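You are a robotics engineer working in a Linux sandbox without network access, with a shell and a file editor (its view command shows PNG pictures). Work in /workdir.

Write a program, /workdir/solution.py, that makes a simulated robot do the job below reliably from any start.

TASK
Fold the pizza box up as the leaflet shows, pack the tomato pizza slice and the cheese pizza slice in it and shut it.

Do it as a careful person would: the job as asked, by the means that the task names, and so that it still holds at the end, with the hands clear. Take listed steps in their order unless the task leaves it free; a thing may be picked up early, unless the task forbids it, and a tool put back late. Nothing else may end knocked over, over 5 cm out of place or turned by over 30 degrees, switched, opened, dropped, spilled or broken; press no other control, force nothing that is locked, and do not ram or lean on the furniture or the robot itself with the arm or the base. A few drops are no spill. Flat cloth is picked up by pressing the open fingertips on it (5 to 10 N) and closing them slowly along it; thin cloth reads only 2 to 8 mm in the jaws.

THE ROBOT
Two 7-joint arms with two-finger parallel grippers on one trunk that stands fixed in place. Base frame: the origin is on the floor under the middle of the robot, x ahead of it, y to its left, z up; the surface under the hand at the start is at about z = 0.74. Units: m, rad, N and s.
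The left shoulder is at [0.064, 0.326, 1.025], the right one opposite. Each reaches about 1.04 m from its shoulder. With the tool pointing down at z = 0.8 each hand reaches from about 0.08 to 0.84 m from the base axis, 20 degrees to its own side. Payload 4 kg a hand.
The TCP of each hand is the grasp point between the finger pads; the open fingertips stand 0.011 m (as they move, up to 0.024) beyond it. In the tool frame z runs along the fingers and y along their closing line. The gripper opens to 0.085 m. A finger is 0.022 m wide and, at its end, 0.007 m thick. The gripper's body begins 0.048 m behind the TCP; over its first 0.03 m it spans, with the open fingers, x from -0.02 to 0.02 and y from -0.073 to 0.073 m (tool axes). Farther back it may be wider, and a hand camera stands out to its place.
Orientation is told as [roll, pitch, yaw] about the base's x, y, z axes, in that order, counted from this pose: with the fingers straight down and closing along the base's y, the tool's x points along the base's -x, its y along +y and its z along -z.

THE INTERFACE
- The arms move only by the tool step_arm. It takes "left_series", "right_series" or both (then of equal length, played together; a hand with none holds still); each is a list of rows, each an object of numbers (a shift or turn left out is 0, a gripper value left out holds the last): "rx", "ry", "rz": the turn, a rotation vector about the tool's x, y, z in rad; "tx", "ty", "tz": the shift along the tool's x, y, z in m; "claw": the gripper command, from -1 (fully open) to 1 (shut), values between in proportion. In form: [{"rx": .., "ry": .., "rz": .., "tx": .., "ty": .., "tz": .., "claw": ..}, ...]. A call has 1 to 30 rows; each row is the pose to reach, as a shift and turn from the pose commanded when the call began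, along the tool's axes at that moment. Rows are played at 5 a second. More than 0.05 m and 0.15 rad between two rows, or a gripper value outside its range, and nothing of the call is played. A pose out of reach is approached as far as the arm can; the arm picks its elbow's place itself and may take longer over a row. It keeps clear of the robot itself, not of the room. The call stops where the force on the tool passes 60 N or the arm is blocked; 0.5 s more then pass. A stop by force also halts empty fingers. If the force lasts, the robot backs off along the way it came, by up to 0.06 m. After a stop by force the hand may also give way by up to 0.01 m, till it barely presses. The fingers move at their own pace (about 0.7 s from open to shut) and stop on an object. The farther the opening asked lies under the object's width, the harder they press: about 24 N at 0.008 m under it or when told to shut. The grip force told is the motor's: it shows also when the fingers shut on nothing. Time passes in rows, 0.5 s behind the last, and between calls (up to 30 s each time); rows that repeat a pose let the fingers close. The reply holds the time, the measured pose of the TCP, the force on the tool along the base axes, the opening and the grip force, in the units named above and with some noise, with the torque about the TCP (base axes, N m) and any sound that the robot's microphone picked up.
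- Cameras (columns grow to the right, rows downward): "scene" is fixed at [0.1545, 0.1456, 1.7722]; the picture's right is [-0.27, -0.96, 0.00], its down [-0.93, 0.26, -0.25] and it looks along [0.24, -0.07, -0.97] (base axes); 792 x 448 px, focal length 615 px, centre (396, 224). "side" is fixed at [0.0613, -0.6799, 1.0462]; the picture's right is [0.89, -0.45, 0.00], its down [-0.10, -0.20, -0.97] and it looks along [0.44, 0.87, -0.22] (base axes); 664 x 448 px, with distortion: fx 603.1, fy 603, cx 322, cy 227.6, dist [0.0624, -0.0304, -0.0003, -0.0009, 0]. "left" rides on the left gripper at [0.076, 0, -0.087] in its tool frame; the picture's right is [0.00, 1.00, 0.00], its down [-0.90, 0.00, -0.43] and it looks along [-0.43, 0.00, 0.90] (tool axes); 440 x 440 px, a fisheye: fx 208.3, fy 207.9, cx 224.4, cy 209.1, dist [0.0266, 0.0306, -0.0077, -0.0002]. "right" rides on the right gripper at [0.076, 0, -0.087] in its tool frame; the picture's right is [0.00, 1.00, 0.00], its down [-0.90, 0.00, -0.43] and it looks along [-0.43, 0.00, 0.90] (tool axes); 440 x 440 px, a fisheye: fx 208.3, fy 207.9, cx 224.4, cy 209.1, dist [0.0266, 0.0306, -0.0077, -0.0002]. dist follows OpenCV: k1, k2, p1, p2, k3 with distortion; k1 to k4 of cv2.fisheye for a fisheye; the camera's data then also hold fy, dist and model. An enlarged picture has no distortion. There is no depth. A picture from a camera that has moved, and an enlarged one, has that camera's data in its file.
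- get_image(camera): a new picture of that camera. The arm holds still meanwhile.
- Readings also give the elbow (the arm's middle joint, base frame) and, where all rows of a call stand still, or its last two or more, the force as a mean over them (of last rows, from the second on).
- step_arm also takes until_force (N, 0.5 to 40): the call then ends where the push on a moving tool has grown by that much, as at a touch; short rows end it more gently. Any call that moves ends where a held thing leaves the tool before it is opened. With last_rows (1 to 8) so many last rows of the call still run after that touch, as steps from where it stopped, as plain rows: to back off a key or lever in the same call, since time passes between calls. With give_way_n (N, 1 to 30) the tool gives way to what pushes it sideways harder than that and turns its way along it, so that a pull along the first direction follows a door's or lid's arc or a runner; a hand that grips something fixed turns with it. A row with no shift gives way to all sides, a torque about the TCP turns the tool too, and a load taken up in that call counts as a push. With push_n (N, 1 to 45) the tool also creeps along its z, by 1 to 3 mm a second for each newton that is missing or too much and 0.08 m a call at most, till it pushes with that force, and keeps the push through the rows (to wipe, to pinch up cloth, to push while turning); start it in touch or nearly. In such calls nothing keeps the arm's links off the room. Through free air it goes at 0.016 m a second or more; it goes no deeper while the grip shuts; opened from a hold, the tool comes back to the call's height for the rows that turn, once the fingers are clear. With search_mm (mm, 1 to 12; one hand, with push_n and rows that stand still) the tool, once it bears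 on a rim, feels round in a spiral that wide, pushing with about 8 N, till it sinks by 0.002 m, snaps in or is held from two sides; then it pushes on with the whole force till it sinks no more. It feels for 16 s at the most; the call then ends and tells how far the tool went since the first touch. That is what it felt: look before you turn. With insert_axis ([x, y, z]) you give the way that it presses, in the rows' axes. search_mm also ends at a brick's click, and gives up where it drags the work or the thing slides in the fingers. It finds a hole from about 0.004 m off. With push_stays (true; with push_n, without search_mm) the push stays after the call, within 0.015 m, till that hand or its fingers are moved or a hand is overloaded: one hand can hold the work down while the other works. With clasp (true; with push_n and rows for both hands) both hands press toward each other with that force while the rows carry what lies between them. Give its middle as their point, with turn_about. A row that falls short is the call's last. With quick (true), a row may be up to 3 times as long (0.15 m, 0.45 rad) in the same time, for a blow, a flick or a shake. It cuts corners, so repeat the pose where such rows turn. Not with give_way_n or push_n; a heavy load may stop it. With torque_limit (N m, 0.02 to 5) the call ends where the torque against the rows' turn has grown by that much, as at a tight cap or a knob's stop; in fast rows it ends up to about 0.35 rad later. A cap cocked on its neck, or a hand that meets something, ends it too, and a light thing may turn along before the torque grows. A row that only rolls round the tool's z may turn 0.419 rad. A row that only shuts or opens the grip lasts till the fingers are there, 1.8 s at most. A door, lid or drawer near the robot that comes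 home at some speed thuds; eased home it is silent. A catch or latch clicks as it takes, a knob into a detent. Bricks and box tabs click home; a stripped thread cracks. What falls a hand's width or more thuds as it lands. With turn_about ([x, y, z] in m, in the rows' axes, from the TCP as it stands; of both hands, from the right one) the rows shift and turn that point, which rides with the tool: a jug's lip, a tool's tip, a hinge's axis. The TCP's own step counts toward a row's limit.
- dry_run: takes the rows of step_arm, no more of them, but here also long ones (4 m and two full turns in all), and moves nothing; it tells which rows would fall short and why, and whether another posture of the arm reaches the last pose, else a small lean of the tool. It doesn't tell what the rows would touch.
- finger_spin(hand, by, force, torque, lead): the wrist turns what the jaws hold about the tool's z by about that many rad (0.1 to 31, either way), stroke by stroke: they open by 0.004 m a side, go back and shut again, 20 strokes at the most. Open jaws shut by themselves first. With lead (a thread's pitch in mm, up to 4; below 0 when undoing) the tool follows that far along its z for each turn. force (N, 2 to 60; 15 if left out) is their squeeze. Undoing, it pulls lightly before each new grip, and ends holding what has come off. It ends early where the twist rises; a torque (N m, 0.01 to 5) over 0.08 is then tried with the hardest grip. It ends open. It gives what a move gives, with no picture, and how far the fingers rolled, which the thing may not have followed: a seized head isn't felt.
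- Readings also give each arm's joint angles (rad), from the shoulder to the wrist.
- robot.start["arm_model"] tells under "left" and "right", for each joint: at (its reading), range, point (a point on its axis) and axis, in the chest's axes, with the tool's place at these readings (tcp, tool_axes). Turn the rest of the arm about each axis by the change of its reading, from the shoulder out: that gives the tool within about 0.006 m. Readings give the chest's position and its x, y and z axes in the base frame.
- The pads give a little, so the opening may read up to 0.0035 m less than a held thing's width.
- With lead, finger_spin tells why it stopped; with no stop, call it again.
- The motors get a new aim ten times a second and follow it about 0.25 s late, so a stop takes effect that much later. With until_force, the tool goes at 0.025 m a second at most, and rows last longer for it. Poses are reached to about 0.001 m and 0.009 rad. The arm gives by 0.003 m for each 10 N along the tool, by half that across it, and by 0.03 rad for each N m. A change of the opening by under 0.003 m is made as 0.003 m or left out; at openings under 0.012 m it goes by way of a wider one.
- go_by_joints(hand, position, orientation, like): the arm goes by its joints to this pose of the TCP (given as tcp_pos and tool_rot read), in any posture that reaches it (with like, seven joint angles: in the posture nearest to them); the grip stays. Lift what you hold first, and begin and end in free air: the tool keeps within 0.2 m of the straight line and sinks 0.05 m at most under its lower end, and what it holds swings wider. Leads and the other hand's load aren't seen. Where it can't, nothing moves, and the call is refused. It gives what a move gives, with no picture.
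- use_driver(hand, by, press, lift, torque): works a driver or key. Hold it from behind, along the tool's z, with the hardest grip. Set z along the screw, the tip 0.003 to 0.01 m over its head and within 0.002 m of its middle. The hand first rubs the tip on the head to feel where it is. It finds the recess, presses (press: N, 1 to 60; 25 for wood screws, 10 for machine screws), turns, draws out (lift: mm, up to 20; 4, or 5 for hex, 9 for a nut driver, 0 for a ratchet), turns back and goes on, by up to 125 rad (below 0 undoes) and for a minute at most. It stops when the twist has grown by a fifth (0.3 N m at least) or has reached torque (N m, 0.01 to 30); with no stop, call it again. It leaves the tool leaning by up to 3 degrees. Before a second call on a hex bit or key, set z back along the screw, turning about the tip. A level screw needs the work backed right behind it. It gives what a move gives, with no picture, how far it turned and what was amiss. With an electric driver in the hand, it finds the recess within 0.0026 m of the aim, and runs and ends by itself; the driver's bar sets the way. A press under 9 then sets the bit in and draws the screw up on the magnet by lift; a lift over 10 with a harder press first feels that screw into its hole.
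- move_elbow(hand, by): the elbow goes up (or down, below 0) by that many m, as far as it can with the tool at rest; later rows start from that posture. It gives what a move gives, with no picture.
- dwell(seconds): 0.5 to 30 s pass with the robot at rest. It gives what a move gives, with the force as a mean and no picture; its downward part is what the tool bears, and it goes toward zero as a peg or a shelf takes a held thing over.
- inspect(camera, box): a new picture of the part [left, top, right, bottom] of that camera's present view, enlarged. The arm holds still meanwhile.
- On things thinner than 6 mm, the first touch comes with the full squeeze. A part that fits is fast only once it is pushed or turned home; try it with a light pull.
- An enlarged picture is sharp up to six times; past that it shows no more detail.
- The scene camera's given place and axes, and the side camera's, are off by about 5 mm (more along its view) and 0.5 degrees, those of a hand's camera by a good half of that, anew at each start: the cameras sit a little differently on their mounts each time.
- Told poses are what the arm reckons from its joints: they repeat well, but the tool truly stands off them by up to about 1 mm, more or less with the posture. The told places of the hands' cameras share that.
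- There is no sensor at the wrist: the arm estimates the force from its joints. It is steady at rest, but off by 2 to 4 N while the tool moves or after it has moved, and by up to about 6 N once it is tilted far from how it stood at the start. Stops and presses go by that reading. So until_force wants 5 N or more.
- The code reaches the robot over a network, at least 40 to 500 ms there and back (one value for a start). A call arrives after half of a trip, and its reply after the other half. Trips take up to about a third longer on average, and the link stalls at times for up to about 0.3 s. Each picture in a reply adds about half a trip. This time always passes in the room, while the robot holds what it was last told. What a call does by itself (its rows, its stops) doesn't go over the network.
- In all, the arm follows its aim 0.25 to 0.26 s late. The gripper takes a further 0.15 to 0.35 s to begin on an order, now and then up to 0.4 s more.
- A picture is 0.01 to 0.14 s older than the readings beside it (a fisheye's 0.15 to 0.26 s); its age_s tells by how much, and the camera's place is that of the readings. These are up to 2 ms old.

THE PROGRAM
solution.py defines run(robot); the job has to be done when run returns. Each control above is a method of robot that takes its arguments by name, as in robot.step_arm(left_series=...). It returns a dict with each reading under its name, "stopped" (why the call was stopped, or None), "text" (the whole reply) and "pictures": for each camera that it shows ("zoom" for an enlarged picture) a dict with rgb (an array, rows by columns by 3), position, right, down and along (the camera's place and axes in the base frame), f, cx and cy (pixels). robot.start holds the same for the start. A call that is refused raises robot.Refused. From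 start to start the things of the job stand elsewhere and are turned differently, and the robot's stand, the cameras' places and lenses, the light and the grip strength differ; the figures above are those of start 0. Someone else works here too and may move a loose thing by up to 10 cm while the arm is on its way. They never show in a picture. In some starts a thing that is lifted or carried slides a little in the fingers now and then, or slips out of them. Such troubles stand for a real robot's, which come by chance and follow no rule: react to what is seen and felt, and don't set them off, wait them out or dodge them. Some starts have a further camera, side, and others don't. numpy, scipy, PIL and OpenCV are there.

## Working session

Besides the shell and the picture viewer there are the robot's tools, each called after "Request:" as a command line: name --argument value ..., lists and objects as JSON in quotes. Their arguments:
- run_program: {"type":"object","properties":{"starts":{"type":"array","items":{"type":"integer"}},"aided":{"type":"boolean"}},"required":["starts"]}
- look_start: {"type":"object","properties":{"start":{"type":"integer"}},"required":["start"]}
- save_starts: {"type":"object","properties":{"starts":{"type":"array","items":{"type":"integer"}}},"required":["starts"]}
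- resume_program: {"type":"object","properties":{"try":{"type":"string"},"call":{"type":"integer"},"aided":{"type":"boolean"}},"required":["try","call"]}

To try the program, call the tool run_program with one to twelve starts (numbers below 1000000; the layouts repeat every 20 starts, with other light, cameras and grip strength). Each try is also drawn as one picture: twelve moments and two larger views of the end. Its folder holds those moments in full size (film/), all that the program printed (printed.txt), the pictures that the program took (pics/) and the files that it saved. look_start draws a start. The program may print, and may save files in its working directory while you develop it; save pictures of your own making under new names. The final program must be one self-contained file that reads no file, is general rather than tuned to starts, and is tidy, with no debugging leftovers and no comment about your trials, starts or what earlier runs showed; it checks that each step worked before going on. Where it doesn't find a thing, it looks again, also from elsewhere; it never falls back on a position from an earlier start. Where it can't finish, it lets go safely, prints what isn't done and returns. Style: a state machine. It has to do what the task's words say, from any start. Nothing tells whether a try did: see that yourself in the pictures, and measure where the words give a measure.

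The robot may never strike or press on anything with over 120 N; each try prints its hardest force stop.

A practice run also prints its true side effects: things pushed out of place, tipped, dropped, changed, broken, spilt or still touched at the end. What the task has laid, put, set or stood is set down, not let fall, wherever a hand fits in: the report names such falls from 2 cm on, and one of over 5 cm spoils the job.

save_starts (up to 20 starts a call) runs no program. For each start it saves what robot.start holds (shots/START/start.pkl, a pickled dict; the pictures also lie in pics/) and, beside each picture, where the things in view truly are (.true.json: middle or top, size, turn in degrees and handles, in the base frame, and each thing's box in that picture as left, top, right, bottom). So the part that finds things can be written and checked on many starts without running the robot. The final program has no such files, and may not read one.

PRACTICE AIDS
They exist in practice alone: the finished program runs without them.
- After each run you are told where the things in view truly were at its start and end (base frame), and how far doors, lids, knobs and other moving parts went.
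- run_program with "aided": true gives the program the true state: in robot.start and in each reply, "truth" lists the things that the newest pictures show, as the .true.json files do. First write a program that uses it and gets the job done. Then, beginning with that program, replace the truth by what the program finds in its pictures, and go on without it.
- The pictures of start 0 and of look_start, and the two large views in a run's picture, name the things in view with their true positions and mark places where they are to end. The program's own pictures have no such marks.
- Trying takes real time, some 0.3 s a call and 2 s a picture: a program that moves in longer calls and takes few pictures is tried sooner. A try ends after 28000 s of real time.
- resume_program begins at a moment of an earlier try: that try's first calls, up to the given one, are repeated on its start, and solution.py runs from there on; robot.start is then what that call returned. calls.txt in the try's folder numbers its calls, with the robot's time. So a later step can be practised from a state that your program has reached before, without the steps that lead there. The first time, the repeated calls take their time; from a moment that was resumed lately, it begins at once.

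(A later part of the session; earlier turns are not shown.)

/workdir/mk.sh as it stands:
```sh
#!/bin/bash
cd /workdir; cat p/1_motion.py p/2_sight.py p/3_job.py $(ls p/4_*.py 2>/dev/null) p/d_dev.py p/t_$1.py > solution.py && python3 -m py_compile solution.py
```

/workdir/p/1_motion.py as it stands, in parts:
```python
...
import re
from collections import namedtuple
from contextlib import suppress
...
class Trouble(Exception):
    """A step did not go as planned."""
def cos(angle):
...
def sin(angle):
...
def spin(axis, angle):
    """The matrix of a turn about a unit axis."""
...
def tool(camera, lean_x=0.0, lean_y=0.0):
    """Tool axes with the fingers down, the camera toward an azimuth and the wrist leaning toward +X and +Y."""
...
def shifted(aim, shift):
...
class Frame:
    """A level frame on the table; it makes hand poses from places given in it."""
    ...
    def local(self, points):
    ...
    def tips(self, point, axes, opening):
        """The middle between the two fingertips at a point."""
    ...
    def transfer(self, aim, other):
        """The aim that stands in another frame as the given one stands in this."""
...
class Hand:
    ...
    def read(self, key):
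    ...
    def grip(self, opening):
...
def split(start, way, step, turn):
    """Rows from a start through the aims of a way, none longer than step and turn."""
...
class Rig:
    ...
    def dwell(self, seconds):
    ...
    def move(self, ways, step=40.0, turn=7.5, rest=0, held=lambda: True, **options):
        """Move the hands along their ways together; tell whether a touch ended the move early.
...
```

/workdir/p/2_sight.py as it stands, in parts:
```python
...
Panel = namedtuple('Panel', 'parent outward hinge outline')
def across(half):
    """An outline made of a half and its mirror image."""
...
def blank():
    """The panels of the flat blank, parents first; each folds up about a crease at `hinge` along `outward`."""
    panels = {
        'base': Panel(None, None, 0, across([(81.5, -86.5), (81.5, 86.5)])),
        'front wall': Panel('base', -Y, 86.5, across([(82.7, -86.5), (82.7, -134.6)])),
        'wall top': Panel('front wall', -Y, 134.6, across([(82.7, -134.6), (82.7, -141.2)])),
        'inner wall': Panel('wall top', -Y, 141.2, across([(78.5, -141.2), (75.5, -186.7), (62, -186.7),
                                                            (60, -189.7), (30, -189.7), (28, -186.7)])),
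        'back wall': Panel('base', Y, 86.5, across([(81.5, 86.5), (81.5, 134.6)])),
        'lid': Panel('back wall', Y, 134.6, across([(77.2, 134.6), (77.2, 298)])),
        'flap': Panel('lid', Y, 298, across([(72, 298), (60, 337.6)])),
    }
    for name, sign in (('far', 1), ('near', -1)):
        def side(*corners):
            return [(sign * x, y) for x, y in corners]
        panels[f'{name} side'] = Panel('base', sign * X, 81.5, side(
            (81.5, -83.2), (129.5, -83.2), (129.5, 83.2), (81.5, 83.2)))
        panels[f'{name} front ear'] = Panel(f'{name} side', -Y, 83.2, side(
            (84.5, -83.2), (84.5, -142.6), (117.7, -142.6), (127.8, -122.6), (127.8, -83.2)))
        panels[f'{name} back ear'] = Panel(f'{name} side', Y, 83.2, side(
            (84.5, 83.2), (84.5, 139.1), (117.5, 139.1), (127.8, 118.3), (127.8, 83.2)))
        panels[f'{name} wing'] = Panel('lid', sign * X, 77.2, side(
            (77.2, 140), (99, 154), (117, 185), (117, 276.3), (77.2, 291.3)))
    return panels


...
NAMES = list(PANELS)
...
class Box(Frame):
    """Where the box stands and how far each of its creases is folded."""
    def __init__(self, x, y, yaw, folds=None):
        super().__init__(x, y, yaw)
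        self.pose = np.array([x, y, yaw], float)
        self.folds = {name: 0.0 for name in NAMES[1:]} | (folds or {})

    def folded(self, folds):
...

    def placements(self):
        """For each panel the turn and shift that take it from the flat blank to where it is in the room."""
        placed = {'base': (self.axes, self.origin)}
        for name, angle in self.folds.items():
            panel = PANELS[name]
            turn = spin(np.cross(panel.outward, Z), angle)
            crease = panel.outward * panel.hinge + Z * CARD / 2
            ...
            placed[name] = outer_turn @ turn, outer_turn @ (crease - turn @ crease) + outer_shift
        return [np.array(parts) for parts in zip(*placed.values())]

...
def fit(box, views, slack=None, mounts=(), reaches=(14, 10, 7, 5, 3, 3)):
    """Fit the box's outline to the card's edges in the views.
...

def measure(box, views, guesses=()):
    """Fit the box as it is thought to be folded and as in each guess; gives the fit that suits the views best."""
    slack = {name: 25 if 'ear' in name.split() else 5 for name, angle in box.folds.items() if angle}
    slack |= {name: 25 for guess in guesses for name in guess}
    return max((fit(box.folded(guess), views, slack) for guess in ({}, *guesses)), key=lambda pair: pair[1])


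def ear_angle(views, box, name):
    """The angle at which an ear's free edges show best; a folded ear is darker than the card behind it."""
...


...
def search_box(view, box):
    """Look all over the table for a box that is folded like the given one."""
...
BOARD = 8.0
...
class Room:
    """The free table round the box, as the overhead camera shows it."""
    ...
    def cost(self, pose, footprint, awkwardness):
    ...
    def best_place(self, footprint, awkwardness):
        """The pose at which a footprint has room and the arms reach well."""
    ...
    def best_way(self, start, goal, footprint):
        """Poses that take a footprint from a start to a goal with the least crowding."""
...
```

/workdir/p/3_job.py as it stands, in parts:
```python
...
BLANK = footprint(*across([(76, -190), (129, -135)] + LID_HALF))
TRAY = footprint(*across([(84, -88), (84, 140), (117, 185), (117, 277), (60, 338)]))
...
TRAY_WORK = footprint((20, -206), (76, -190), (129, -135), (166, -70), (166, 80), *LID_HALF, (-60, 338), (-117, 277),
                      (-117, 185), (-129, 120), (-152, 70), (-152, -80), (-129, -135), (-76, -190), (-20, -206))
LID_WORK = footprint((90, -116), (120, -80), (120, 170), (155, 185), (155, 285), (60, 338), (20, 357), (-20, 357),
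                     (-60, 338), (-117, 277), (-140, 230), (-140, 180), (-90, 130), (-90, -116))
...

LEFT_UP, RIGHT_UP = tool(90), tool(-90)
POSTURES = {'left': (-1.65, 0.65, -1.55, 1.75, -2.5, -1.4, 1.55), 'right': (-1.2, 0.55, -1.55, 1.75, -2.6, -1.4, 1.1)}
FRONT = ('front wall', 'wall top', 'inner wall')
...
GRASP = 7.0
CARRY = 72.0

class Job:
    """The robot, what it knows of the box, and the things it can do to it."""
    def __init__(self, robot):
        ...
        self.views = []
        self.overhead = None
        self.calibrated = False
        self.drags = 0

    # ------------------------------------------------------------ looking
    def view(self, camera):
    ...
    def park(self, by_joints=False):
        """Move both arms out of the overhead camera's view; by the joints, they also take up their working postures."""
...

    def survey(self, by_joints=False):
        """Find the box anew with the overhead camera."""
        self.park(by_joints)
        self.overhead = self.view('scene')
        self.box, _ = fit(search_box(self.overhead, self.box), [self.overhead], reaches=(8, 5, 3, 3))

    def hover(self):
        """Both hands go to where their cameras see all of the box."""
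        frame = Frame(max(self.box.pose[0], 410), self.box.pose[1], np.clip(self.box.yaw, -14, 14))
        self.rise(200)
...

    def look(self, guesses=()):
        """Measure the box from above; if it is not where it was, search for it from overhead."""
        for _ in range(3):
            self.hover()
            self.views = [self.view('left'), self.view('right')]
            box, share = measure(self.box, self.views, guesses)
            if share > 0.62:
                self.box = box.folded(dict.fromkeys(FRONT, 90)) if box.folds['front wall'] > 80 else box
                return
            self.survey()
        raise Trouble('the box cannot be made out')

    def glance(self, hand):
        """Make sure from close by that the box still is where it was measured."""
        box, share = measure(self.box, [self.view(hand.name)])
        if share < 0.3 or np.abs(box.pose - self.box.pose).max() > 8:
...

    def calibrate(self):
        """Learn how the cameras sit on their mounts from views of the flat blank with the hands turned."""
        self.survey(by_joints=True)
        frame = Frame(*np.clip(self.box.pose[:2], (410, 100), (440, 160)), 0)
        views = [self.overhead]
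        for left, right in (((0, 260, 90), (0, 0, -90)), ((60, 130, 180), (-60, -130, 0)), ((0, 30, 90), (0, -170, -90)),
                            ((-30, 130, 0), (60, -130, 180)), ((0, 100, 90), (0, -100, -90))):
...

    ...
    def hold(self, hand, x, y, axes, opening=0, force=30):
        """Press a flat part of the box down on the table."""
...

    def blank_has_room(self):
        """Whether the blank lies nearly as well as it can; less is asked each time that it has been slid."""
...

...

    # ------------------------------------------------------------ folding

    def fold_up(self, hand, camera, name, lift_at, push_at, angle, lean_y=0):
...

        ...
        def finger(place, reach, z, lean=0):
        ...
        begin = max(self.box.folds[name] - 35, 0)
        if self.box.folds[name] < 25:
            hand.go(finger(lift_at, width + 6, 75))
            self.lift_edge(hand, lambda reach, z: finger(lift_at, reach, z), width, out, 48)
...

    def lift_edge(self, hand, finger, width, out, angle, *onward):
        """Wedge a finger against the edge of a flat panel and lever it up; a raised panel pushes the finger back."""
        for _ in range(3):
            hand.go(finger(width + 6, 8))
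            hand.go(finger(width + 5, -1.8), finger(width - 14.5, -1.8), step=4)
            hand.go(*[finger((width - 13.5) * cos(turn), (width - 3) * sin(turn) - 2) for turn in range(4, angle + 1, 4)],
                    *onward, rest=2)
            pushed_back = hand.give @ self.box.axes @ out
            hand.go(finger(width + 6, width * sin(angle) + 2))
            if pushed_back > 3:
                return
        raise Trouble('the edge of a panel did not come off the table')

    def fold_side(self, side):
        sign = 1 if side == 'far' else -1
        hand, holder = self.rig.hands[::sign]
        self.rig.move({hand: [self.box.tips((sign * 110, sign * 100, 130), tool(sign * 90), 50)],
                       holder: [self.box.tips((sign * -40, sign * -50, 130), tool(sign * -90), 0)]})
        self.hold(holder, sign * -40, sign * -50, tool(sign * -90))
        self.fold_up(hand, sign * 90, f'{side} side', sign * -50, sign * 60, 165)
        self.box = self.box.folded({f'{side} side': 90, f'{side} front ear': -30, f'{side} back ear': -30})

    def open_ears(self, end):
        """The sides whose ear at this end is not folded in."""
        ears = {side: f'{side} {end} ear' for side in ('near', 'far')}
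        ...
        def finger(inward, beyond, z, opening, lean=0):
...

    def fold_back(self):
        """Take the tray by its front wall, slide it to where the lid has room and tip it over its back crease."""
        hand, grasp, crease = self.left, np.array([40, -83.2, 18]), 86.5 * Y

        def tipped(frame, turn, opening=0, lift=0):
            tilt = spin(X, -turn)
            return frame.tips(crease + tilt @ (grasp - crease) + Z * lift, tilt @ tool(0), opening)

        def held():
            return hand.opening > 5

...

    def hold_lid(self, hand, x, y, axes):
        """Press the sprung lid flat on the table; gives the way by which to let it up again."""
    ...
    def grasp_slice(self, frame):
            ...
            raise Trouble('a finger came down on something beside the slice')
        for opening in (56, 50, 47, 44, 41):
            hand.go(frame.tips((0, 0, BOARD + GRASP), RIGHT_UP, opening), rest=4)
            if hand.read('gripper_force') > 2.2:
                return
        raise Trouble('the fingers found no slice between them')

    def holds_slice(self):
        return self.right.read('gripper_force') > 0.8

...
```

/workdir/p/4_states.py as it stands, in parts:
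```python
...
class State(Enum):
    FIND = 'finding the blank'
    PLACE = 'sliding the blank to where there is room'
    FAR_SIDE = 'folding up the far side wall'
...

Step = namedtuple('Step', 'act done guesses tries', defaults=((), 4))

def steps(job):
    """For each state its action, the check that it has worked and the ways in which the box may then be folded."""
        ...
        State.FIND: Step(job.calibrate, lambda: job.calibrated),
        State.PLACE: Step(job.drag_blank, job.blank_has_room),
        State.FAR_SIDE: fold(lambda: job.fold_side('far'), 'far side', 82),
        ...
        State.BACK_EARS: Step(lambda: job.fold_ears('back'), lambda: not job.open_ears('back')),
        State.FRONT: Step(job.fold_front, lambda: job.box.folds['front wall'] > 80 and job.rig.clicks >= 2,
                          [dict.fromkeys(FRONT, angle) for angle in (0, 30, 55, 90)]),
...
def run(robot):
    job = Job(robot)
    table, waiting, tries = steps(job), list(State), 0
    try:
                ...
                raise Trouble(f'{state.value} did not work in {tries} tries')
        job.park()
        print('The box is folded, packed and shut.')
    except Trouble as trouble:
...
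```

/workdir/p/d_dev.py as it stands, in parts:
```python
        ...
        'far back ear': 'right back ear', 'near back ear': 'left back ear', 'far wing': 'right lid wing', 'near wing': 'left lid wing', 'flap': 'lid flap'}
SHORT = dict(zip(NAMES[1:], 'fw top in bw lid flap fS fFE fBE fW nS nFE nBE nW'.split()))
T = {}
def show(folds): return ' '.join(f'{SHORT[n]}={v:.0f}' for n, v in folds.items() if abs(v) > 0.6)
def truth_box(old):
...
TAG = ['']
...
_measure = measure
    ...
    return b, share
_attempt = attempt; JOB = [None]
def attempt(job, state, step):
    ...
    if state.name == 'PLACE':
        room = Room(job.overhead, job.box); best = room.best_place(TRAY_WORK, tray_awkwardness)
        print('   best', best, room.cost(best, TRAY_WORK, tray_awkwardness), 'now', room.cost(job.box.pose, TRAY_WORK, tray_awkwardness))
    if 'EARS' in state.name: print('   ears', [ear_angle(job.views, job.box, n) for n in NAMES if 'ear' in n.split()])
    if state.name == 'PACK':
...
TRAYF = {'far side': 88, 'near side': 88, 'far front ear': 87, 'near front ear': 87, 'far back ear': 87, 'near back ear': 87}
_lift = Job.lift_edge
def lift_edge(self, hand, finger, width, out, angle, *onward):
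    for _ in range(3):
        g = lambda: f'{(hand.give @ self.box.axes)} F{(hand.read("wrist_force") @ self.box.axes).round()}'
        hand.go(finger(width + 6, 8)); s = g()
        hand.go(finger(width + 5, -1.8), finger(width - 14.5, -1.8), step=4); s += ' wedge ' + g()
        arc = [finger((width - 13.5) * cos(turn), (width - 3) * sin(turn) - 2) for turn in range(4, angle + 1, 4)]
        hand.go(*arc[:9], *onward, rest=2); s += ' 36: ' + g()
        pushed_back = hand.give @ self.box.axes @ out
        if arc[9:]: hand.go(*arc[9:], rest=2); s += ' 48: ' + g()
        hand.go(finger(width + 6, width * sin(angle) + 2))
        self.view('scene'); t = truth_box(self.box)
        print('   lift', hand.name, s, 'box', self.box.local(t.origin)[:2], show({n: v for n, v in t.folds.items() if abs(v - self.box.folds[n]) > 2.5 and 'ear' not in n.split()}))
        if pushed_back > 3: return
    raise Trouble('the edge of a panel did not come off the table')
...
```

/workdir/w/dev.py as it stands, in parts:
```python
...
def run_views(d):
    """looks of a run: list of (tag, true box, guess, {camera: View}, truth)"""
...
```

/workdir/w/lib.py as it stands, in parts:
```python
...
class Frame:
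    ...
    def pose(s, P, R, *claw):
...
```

```bash
cd /workdir
cat > w/sub.py <<'E'
def sub(f,a,b,n=1):
    s=open(f).read(); assert s.count(a)>=1,(f,a)
    if n: assert s.count(a)==n,(f,a,s.count(a))
    open(f,'w').write(s.replace(a,b))
def between(f,a,b,new):
    s=open(f).read(); i=s.index(a); k=s.index(b,i); open(f,'w').write(s[:i]+new+s[k:])
m='/workdir/p/1_motion.py'; j='/workdir/p/3_job.py'; st='/workdir/p/4_states.py'; si='/workdir/p/2_sight.py'; dv='/workdir/p/d_dev.py'
E
cp -r p p_045; python3 - <<'E'
exec(open('/workdir/w/sub.py').read())
# tipped model
sub(si,"'base': Panel(None, None, 0, across(","'base': Panel('table', -Y, -86.5, across(")
sub(si,"""each folds up about a crease at `hinge` along `outward`.\"\"\"""","""each folds up about a crease at `hinge` along `outward`.

    The base counts as a panel that tips up off the table about its back crease.
    \"\"\"""")
sub(si,"{name: 0.0 for name in NAMES[1:]}","dict.fromkeys(NAMES, 0.0)")
sub(si,"placed = {'base': (self.axes, self.origin)}","placed = {'table': (self.axes, self.origin)}")
sub(si,"return [np.array(parts) for parts in zip(*placed.values())]","return [np.array(parts[1:]) for parts in zip(*placed.values())]")
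sub(si,"""    def placements(self):""","""    def stances(self):
        \"\"\"The ways in which the box can rest: on its base or, with the lid sprung halfway up, on that lid.\"\"\"
        sprung = self.folds['back wall']
        return [self.folded({'base': angle}) for angle in ((0, sprung) if 15 < sprung < 50 else (0,))]

    def placements(self):""")
between(si,"def measure(","def ear_angle(",'''def measure(box, views, guesses=()):
    """Fit the box as it is thought to be folded and as in each guess; gives the fit that suits the views best."""
    slack = {name: 25 if 'ear' in name.split() else 5 for name, angle in box.folds.items() if angle}
    return max((fit(box.folded(guess), views, slack | dict.fromkeys(guess, 25)) for guess in ({}, *guesses)),
               key=lambda pair: pair[1])


''')
sub(j,"""        self.overhead = None
        self.calibrated = False
        self.drags = 0
""","""        self.room = None
        self.calibrated = self.upset = False
        self.drags = 0
""")
between(j,"    def survey(","    def hover(",'''    def survey(self, by_joints=False):
        """Find the box and the free table round it anew in a picture from overhead, and return that picture."""
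        self.park(by_joints)
        overhead = self.view('scene')
        self.box, _ = fit(search_box(overhead, self.box), [overhead], reaches=(8, 5, 3, 3))
        self.room = Room(overhead, self.box)
        return overhead

''')
between(j,"    def look(","    def glance(",'''    def look(self, guesses=()):
        """Measure the box from above; if it is not where it was, search for it from overhead."""
        expected = self.box.pose
        for _ in range(3):
            self.hover()
            self.views = [self.view('left'), self.view('right')]
            box, share = max((measure(box, self.views, guesses) for box in self.box.stances()), key=lambda pair: pair[1])
            if share > 0.62:
                self.box = box.folded(dict.fromkeys(FRONT, 90)) if box.folds['front wall'] > 80 else box
                self.upset = box.folds['base'] > 10 or np.abs(box.pose - expected).max() > 15
                return
            self.survey()
        raise Trouble('the box cannot be made out')

''')
sub(j,"""        self.survey(by_joints=True)
        frame = Frame(*np.clip(self.box.pose[:2], (410, 100), (440, 160)), 0)
        views = [self.overhead]
""","""        views = [self.survey(by_joints=True)]
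        frame = Frame(*np.clip(self.box.pose[:2], (410, 100), (440, 160)), 0)
""")
between(j,"    def blank_has_room(","    # ------------------------------------------------------------ folding",'''    def is_tray(self):
        return self.rig.clicks >= 2

    def needs(self):
        return (LID_WORK, lid_awkwardness) if self.is_tray() else (TRAY_WORK, tray_awkwardness)

    def has_room(self):
        """Whether the box stands flat and nearly as well as it can; less is asked each time that it has been slid."""
        now, best = (self.room.cost(pose, *self.needs()) for pose in (self.box.pose, self.room.best_place(*self.needs())))
        return self.box.folds['base'] < 10 and now < best + 1.5 * 2 ** max(self.drags - 1, 0)

    def make_room(self):
        """Slide the box to where there is room for what is still to be done to it."""
        self.park()
        self.room = Room(self.view('scene'), self.box)
        way = self.room.best_way(self.box.pose, self.room.best_place(*self.needs()), TRAY if self.is_tray() else BLANK)
        (self.slide_tray if self.is_tray() else self.drag_blank)([Box(*pose, self.box.folds | {'base': 0}) for pose in way])

    def drag_blank(self, way):
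        """Slide the blank along a way under the fingertips of both hands."""
        spots = {self.left: (40, 200, LEFT_UP), self.right: (0, -50, RIGHT_UP)}
        self.rig.move({hand: [self.box.tips((x, y, 130), axes, 0)] for hand, (x, y, axes) in spots.items()})
        for hand, spot in spots.items():
            self.hold(hand, *spot, force=12)
        self.rig.move({hand: [self.box.transfer(hand.aim, box) for box in way] for hand in spots}, step=12, turn=3, rest=2)
        self.rig.move({hand: [shifted(hand.aim, hand.give * (-1, -1, 0))] for hand in spots}, rest=2)
        self.rig.move({hand: [shifted(hand.aim, hand.give * (1, 1, 0) + Z * 15)] for hand in spots}, step=8)
        self.box = way[-1]
        self.drags += 1
        self.survey()

    def take_tray(self):
        """Pinch the front wall with the left hand."""
        hand, turn = self.left, self.box.folds['base']
        hand.go(on_front_wall(self.box, turn, 35, 175))
        hand.go(on_front_wall(self.box, turn, 35, 50), rest=1)
        self.glance(hand)
        if hand.go(on_front_wall(self.box, turn, 35), until_force=12):
            raise Trouble('the fingers missed the front wall')
        hand.grip(0)

    def holds_tray(self):
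        return self.left.opening > 5

    def tip_tray(self, start, end):
        turns = np.linspace(start, end, int(abs(end - start) / 6) + 2)[1:]
        self.left.go(*[on_front_wall(self.box, turn) for turn in turns], rest=2, held=self.holds_tray)

    def leave_tray(self):
        self.left.grip(35)
        self.left.go(on_front_wall(self.box, 0, 35, 75), self.box.tips((40, 60, 200), tool(45), 35))

    def slide_tray(self, way):
        """Set the tray flat if it has reared up, and slide it along a way."""
        self.take_tray()
        self.tip_tray(self.box.folds['base'], 0)
        self.left.go(*[on_front_wall(box, 0) for box in way], step=15, turn=3, rest=1, held=self.holds_tray)
        self.box = way[-1]
        self.leave_tray()

''')
sub(j,"LEFT_UP, RIGHT_UP = tool(90), tool(-90)\n",'''def on_front_wall(frame, turn, opening=0, lift=0):
    """The fingers astride the front wall of a tray that is tipped so far over its back crease."""
    crease, tilt = 86.5 * Y, spin(X, -turn)
    return frame.tips(crease + tilt @ ((40, -83.2, 25 + lift) - crease), tilt @ tool(0), opening)


LEFT_UP, RIGHT_UP = tool(90), tool(-90)
''')
between(j,"    def fold_back(","    def hold_lid(",'''    def fold_back(self):
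        """Tip the tray over its back crease, so that the table folds the back wall up."""
        self.take_tray()
        self.tip_tray(0, 85)
        self.rig.dwell(3)
        self.tip_tray(85, 0)
        self.box = self.box.folded({'back wall': 30})
        self.leave_tray()

''')
sub(j,"        if self.box.folds[name] < 25:\n","        if self.box.folds[name] < 15:\n")
between(j,"    def lift_edge(","    def fold_side(",'''    def lift_edge(self, hand, finger, width, out, angle, *onward):
        """Wedge a finger against the edge of a flat panel and lever it up; a raised panel pushes the finger back."""
        # A pressing arm also pushes away from the robot, so the holding hand draws back against a push that way.
        brace = self.box.axes @ X * min(out[0], 0) * 10
        if brace.any():
            self.left.go(shifted(self.left.aim, brace), step=4)
        for _ in range(3):
            hand.go(finger(width + 6, 8))
            free = hand.read('wrist_force')
            hand.go(finger(width + 5, -1.8), finger(width - 14.5, -1.8), step=4)
            felt = (hand.read('wrist_force') - free) @ self.box.axes @ out
            reach = width - 14.5 * np.clip(17 / max(felt, 1), 1, 1.4)
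            hand.go(finger(reach, -1.8), *[finger((reach + 1) * cos(turn), (width - 3) * sin(turn) - 2)
                                           for turn in range(4, angle + 1, 4)], *onward, rest=2)
            pushed_back = hand.give @ self.box.axes @ out
            hand.go(finger(width + 6, width * sin(angle) + 2))
            if pushed_back > 1.8:
                break
        else:
            raise Trouble('the edge of a panel did not come off the table')
        if brace.any():
            self.left.go(shifted(self.left.aim, -brace), step=4)

''')
sub(j,"""        for opening in (56, 50, 47, 44, 41):
            hand.go(frame.tips((0, 0, BOARD + GRASP), RIGHT_UP, opening), rest=4)
            if hand.read('gripper_force') > 2.2:
                return
""","""        for opening in (56, 50.5, 46.8, 43.5):
            hand.go(frame.tips((0, 0, BOARD + GRASP), RIGHT_UP, opening), rest=4)
            if opening < 48 and hand.read('gripper_force') > 0.9:
                return
""")
sub(j,"self.right.read('gripper_force') > 0.8","self.right.read('gripper_force') > 0.55")
sub(j,"CARRY = 72.0","CARRY = 82.0")

sub(st,"    PLACE = 'sliding the blank to where there is room'","    PLACE = 'sliding the box to where there is room'")
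sub(st,"Step(job.drag_blank, job.blank_has_room)","Step(job.make_room, job.has_room, tries=9)")
sub(st,"job.box.folds['front wall'] > 80 and job.rig.clicks >= 2","job.box.folds['front wall'] > 80 and job.is_tray()")
sub(st,"Step = namedtuple(","""ORDER = (State.FIND, State.PLACE, State.FAR_SIDE, State.NEAR_SIDE, State.FRONT_EARS, State.BACK_EARS, State.FRONT,
         State.PLACE, State.BACK, State.FAR_WING, State.NEAR_WING, State.FLAP, State.PACK, State.SHUT)
Step = namedtuple(""")
between(st,"    table, waiting, tries =","        job.park()\n",'''    table, waiting, tries = steps(job), list(ORDER), Counter()
    try:
        while waiting:
            state, step = waiting[0], table[waiting[0]]
            if step.done():
                waiting.pop(0)
            elif job.upset and state is not State.PLACE:
                job.upset = False
                waiting.insert(0, State.PLACE)
            elif tries[state] < step.tries:
                tries[state] += 1
                attempt(job, state, step)
            else:
                raise Trouble(f'{state.value} did not work in {step.tries} tries')
''')
sub(m,"from collections import namedtuple","from collections import Counter, namedtuple")

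# overlay
s=open(dv).read(); s=s[:s.index("_lift = Job.lift_edge")]; open(dv,'w').write(s+'''_lift = Job.lift_edge
def lift_edge(self, hand, *a):
    go = hand.go; log = []
    def logged(*w, **k):
        r = go(*w, **k)
        if k: log.append(f'{(hand.give @ self.box.axes @ a[2]):.1f}/{(hand.read("wrist_force") @ self.box.axes @ a[2]):.0f}N')
        return r
    hand.go = logged
    try: _lift(self, hand, *a)
    finally:
        del hand.go; self.view('scene'); t = truth_box(self.box)
        print('   lift', hand.name, *log, 'box', self.box.local(t.origin)[:2], show({n: v for n, v in t.folds.items() if abs(v - self.box.folds[n]) > 2.5 and 'ear' not in n.split()}))
Job.lift_edge = lift_edge
''')
sub(dv,"SHORT = dict(zip(NAMES[1:], 'fw","SHORT = dict(zip(NAMES, 'base fw")
between(dv,"        room = Room(job.overhead","    if 'EARS'","""        best = job.room.best_place(*job.needs())
        print('   best', best, f'{job.room.cost(best, *job.needs()):.1f} now {job.room.cost(job.box.pose, *job.needs()):.1f}')
""")
between(dv,"def measure(box, views","_attempt = attempt","""def measure(box, views, guesses=()):
    b, share = _measure(box, views, guesses)
    t = truth_box(b)
    if len(views) == 1: print(f'   glance {share:.2f}', b.pose - box.pose, 'true-est', t.pose - box.pose)
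    elif box.folds['base'] and share < .6: print(f'   (tipped {share:.2f})')
    else: print(f'[{JOB[0].rig.reply["time"]:.0f}s] {TAG[0]} {share:.2f} at', b.pose, 'err', b.pose - t.pose, '| true', show(t.folds), '| off', show({n: b.folds[n] - t.folds[n] for n in t.folds if abs(b.folds[n] - t.folds[n]) > 3 and 'ear' not in n.split()}), 'clicks', JOB[0].rig.clicks)
    return b, share
""")
E
./mk.sh a; cd w; cat > v13.py <<'E'
from dev import *
import time
for d in ('045_start27','045_start30','045_start20'):
    for L in run_views('/workdir/runs/'+d):
        if 'left' in L['views'] and 'right' in L['views'] and L['tag'] in ('BACK','FAR_WING','FLAP','PACK'):
            V=[L['views']['left'],L['views']['right']]; g=L['guess']
            if np.abs(V[0].position[2]-V[1].position[2])>20: continue
            t=time.time()
            r=[measure(b,V,[{'far wing':a} for a in (0,40,75,110)] if L['tag']=='FAR_WING' else ()) for b in g.stances()]
            print(d,L['tag'],[(round(s,2),b.pose.round(1),round(b.folds['base']),round(b.folds['back wall']),round(b.folds['far wing'])) for b,s in r],f'{time.time()-t:.1f}s')
E
python3 v13.py
```

```text
045_start27 BACK [(np.float64(0.8), array([395.3, 104.4,  -0.2]), 0, 33, 0), (np.float64(0.35), array([389.3, 131. ,  -0.6]), 13, 6, 0)] 0.3s
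045_start27 FAR_WING [(np.float64(0.47), array([394.1, 105.7,  -0.1]), 0, 0, 102), (np.float64(0.83), array([394.1, 106.6,  -0.1]), 32, 32, 102)] 1.2s
045_start27 FAR_WING [(np.float64(0.21), array([413. , 101.8,  11.9]), 0, 31, -59), (np.float64(0.84), array([393.9, 106.6,  -0.1]), 32, 32, 101)] 1.2s
045_start30 BACK [(np.float64(0.77), array([394.8, 115. ,  -4.2]), 0, 33, 0), (np.float64(0.54), array([395.7, 116.3,  -4.1]), 2, 11, 0)] 0.2s
045_start30 PACK [(np.float64(0.74), array([395. , 117.2,  -4.3]), 0, 29, 98), (np.float64(0.56), array([395.3, 115.5,  -4.3]), 2, 6, 88)] 0.3s
045_start30 PACK [(np.float64(0.71), array([395.2, 117.5,  -4.3]), 0, 29, 98), (np.float64(0.41), array([395. , 113.4,  -4.6]), 5, 8, 88)] 0.3s
045_start20 BACK [(np.float64(0.86), array([426.1, 104.2,  -3.9]), 0, 34, 0), (np.float64(0.48), array([426.8, 105.2,  -3.6]), 3, 15, 0)] 0.2s
045_start20 PACK [(np.float64(0.72), array([429. , 106.8,  -3.7]), 0, 29, 99), (np.float64(0.41), array([428.9, 103.1,  -3.6]), 5, -3, 84)] 0.2s
045_start20 PACK [(np.float64(0.72), array([429.1, 106.9,  -3.6]), 0, 30, 99), (np.float64(0.53), array([428.9, 104.3,  -3.6]), 3, -4, 84)] 0.2s
```

```bash
cd /workdir; ls; ls p; wc -l p/*.py solution.py; cat p/mk.sh
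```

```text
__pycache__
lp.sh
mk.sh
p
p_045
pics
runs
shots
solution.py
start0
w
1_motion.py
2_sight.py
3_job.py
4_states.py
d_dev.py
t_a.py
t_b.py
t_survey.py
   224 p/1_motion.py
   376 p/2_sight.py
   532 p/3_job.py
    82 p/4_states.py
   126 p/d_dev.py
     0 p/t_a.py
    10 p/t_b.py
    20 p/t_survey.py
  1340 solution.py
  2710 totalcat: p/mk.sh: No such file or directory
```

```bash
cd /workdir; cat p/1_motion.py
```

```text
"""Fold a pizza box, pack two slices in it and shut it.

Lengths are in mm and angles in degrees. The box frame has its origin on the table under the middle
of the base panel, +Y toward the lid and +X toward the side that is farther from the robot.
"""
import re
from collections import Counter, namedtuple
from contextlib import suppress
from enum import Enum

import cv2
import numpy as np
from scipy import ndimage
from scipy.spatial.transform import Rotation

X, Y, Z = np.eye(3)
TABLE = 740.0
DOWN = np.diag([-1.0, 1.0, -1.0])


class Trouble(Exception):
    """A step did not go as planned."""


def cos(angle):
    return np.cos(np.radians(angle))


def sin(angle):
    return np.sin(np.radians(angle))


def spin(axis, angle):
    """The matrix of a turn about a unit axis."""
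    return cv2.Rodrigues(np.asarray(axis, float) * np.radians(angle))[0]


def rotvec(matrix):
    return Rotation.from_matrix(matrix).as_rotvec()


def unit(vector):
    return vector / np.linalg.norm(vector)


def tool(camera, lean_x=0.0, lean_y=0.0):
    """Tool axes with the fingers down, the camera toward an azimuth and the wrist leaning toward +X and +Y."""
    up = unit(np.array([np.tan(np.radians(lean_x)), np.tan(np.radians(lean_y)), 1.0]))
    axis = np.cross(Z, up)
    lean = Rotation.from_rotvec(axis / np.sinc(np.arccos(up[2]) / np.pi)).as_matrix()
    return lean @ spin(Z, camera - 180) @ DOWN


def tip_length(opening):
    """How far the fingertips stand beyond the TCP."""
    return np.interp(opening, [0, 10, 20, 30, 40, 50, 60, 70, 85],
                     [23.8, 24.3, 24.3, 23.7, 22.5, 20.9, 18.7, 16.0, 10.9])


Aim = namedtuple('Aim', 'point axes opening')


def shifted(aim, shift):
    return aim._replace(point=aim.point + shift)


class Frame:
    """A level frame on the table; it makes hand poses from places given in it."""

    def __init__(self, x, y, yaw, z=TABLE):
        self.origin = np.array([x, y, z], float)
        self.yaw = yaw
        self.axes = spin(Z, yaw)

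    def world(self, points):
        return np.asarray(points, float) @ self.axes.T + self.origin

    def local(self, points):
        return (np.asarray(points, float) - self.origin) @ self.axes

    def tips(self, point, axes, opening):
        """The middle between the two fingertips at a point."""
        return Aim(self.world(point - axes[:, 2] * tip_length(opening)), self.axes @ axes, opening)

    def transfer(self, aim, other):
        """The aim that stands in another frame as the given one stands in this."""
        return Aim(other.world(self.local(aim.point)), other.axes @ self.axes.T @ aim.axes, aim.opening)

    def pad(self, point, axes, opening, side):
        """The inner tip edge of the finger that lies toward `side` at a point."""
        toward = axes[:, 1] * np.sign(axes[:, 1] @ side)
        return self.tips(point - toward * opening / 2, axes, opening)


ROBOT = Frame(0, 0, 0)


# ---------------------------------------------------------------- moving the arms

class Hand:
    """One hand: its last command and its readings."""

    def __init__(self, rig, name):
        self.rig, self.name = rig, name
        self.aim = Aim(self.point, self.axes, min(85.0, self.opening))

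    def read(self, key):
        return np.array(self.rig.reply[f'{self.name}_{key}'])

    @property
    def point(self):
        return self.read('tcp_pos') * 1000

    @property
    def axes(self):
        return Rotation.from_euler('xyz', self.read('tool_rot')).as_matrix() @ DOWN

    @property
    def opening(self):
        return float(self.read('opening')) * 1000

    @property
    def give(self):
        """How far the hand has been pushed off its commanded place."""
        return self.point - self.aim.point

    def go(self, *way, **options):
        return self.rig.move({self: way}, **options)

    def grip(self, opening):
        self.go(self.aim._replace(opening=opening), rest=4)


def split(start, way, step, turn):
    """Rows from a start through the aims of a way, none longer than step and turn."""
    rows = []
    for aim in way:
        shift, twist = aim.point - start.point, rotvec(start.axes.T @ aim.axes)
        count = int(np.ceil(max(np.linalg.norm(shift) / step, np.linalg.norm(twist) / np.radians(turn), 1e-6)))
        for part in np.arange(1, count + 1) / count:
            axes = start.axes @ Rotation.from_rotvec(twist * part).as_matrix()
            rows.append(Aim(start.point + shift * part, axes, aim.opening))
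        start = aim
    return rows


class Rig:
    """Both arms, moved through lists of aims."""

    def __init__(self, robot):
        self.robot, self.reply = robot, robot.start
        self.left, self.right = self.hands = Hand(self, 'left'), Hand(self, 'right')
        self.clicks = 0

    def call(self, name, **arguments):
        try:
            self.reply = getattr(self.robot, name)(**arguments)
        except self.robot.Refused as refusal:
            raise Trouble(f'{name} was refused: {refusal}') from None
        self.clicks += str(self.reply.get('heard', '')).count('click')
        return self.reply['stopped']

    def dwell(self, seconds):
        self.call('dwell', seconds=seconds)

    def send(self, rows, **options):
        """Play one call of rows and return why it stopped, if it did."""
        for hand, aims in rows.items():
            series = options[f'{hand.name}_series'] = []
            for aim in aims:
                shift = (aim.point - hand.aim.point) @ hand.aim.axes / 1000
                twist = rotvec(hand.aim.axes.T @ aim.axes)
                claw = np.clip(1 - aim.opening / 42.5, -1, 1)
                series.append(dict(zip(('tx', 'ty', 'tz', 'rx', 'ry', 'rz', 'claw'),
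                                       map(float, (*shift, *twist, claw)))))
        stopped = self.call('step_arm', **options)
        for hand, aims in rows.items():
            hand.aim = aims[-1]
        short = [hand for hand in rows if np.linalg.norm(hand.give) > 30
                 or np.linalg.norm(rotvec(hand.aim.axes.T @ hand.axes)) > 0.12]
        for hand in self.hands if stopped else short:
            hand.aim = Aim(hand.point, hand.axes, hand.aim.opening)
        if short and not stopped:
            raise Trouble(f'the {short[0].name} hand fell short of its pose')
        return stopped

    def move(self, ways, step=40.0, turn=7.5, rest=0, held=lambda: True, **options):
        """Move the hands along their ways together; tell whether a touch ended the move early.

        Card that springs off a finger stops a call like a dropped load, and a stop relaxes both arms.
        As long as `held` says that no load is lost, the idle hand takes up its press again and the move goes on.
        """
        rows = {hand: split(hand.aim, way, step, turn) for hand, way in ways.items()}
        idle = {hand: hand.aim for hand in self.hands if hand not in ways}
        count = max(map(len, rows.values())) + rest
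        rows = {hand: aims + aims[-1:] * (count - len(aims)) for hand, aims in rows.items()}
        while any(rows.values()):
            stopped = self.send({hand: aims[:30] for hand, aims in rows.items()}, **options)
            if not held():
                raise Trouble('the load has slipped out of the fingers')
            if not stopped:
                rows = {hand: aims[30:] for hand, aims in rows.items()}
                continue
            if 'left the tool' not in stopped and 'until_force' in options:
                return True
            if 'left the tool' not in stopped:
                raise Trouble(stopped)
            for hand, aim in idle.items():
                if np.linalg.norm(aim.point - hand.aim.point) > 2:
                    self.send({hand: split(hand.aim, [aim], 6, turn)})
            row = re.search(r'row (\d+)', stopped)
            rows = {hand: aims[min(int(row.group(1)) if row else 30, len(aims)) - 1:] for hand, aims in rows.items()}
            leads = {hand: split(hand.aim, aims[:1], step, turn) for hand, aims in rows.items()}
            count = max(map(len, leads.values()))
            rows = {hand: leads[hand] + aims[:1] * (count - len(leads[hand])) + aims[1:]
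                    for hand, aims in rows.items()}
        return False

    def swing(self, hand, aim, posture):
        """Go to an aim by the joints, in the posture nearest to the given one."""
        orientation = Rotation.from_matrix(aim.axes @ DOWN).as_euler('xyz')
        self.call('go_by_joints', hand=hand.name, position=(aim.point / 1000).tolist(),
                  orientation=orientation.tolist(), like=list(posture))
        hand.aim = aim._replace(opening=hand.aim.opening)
```

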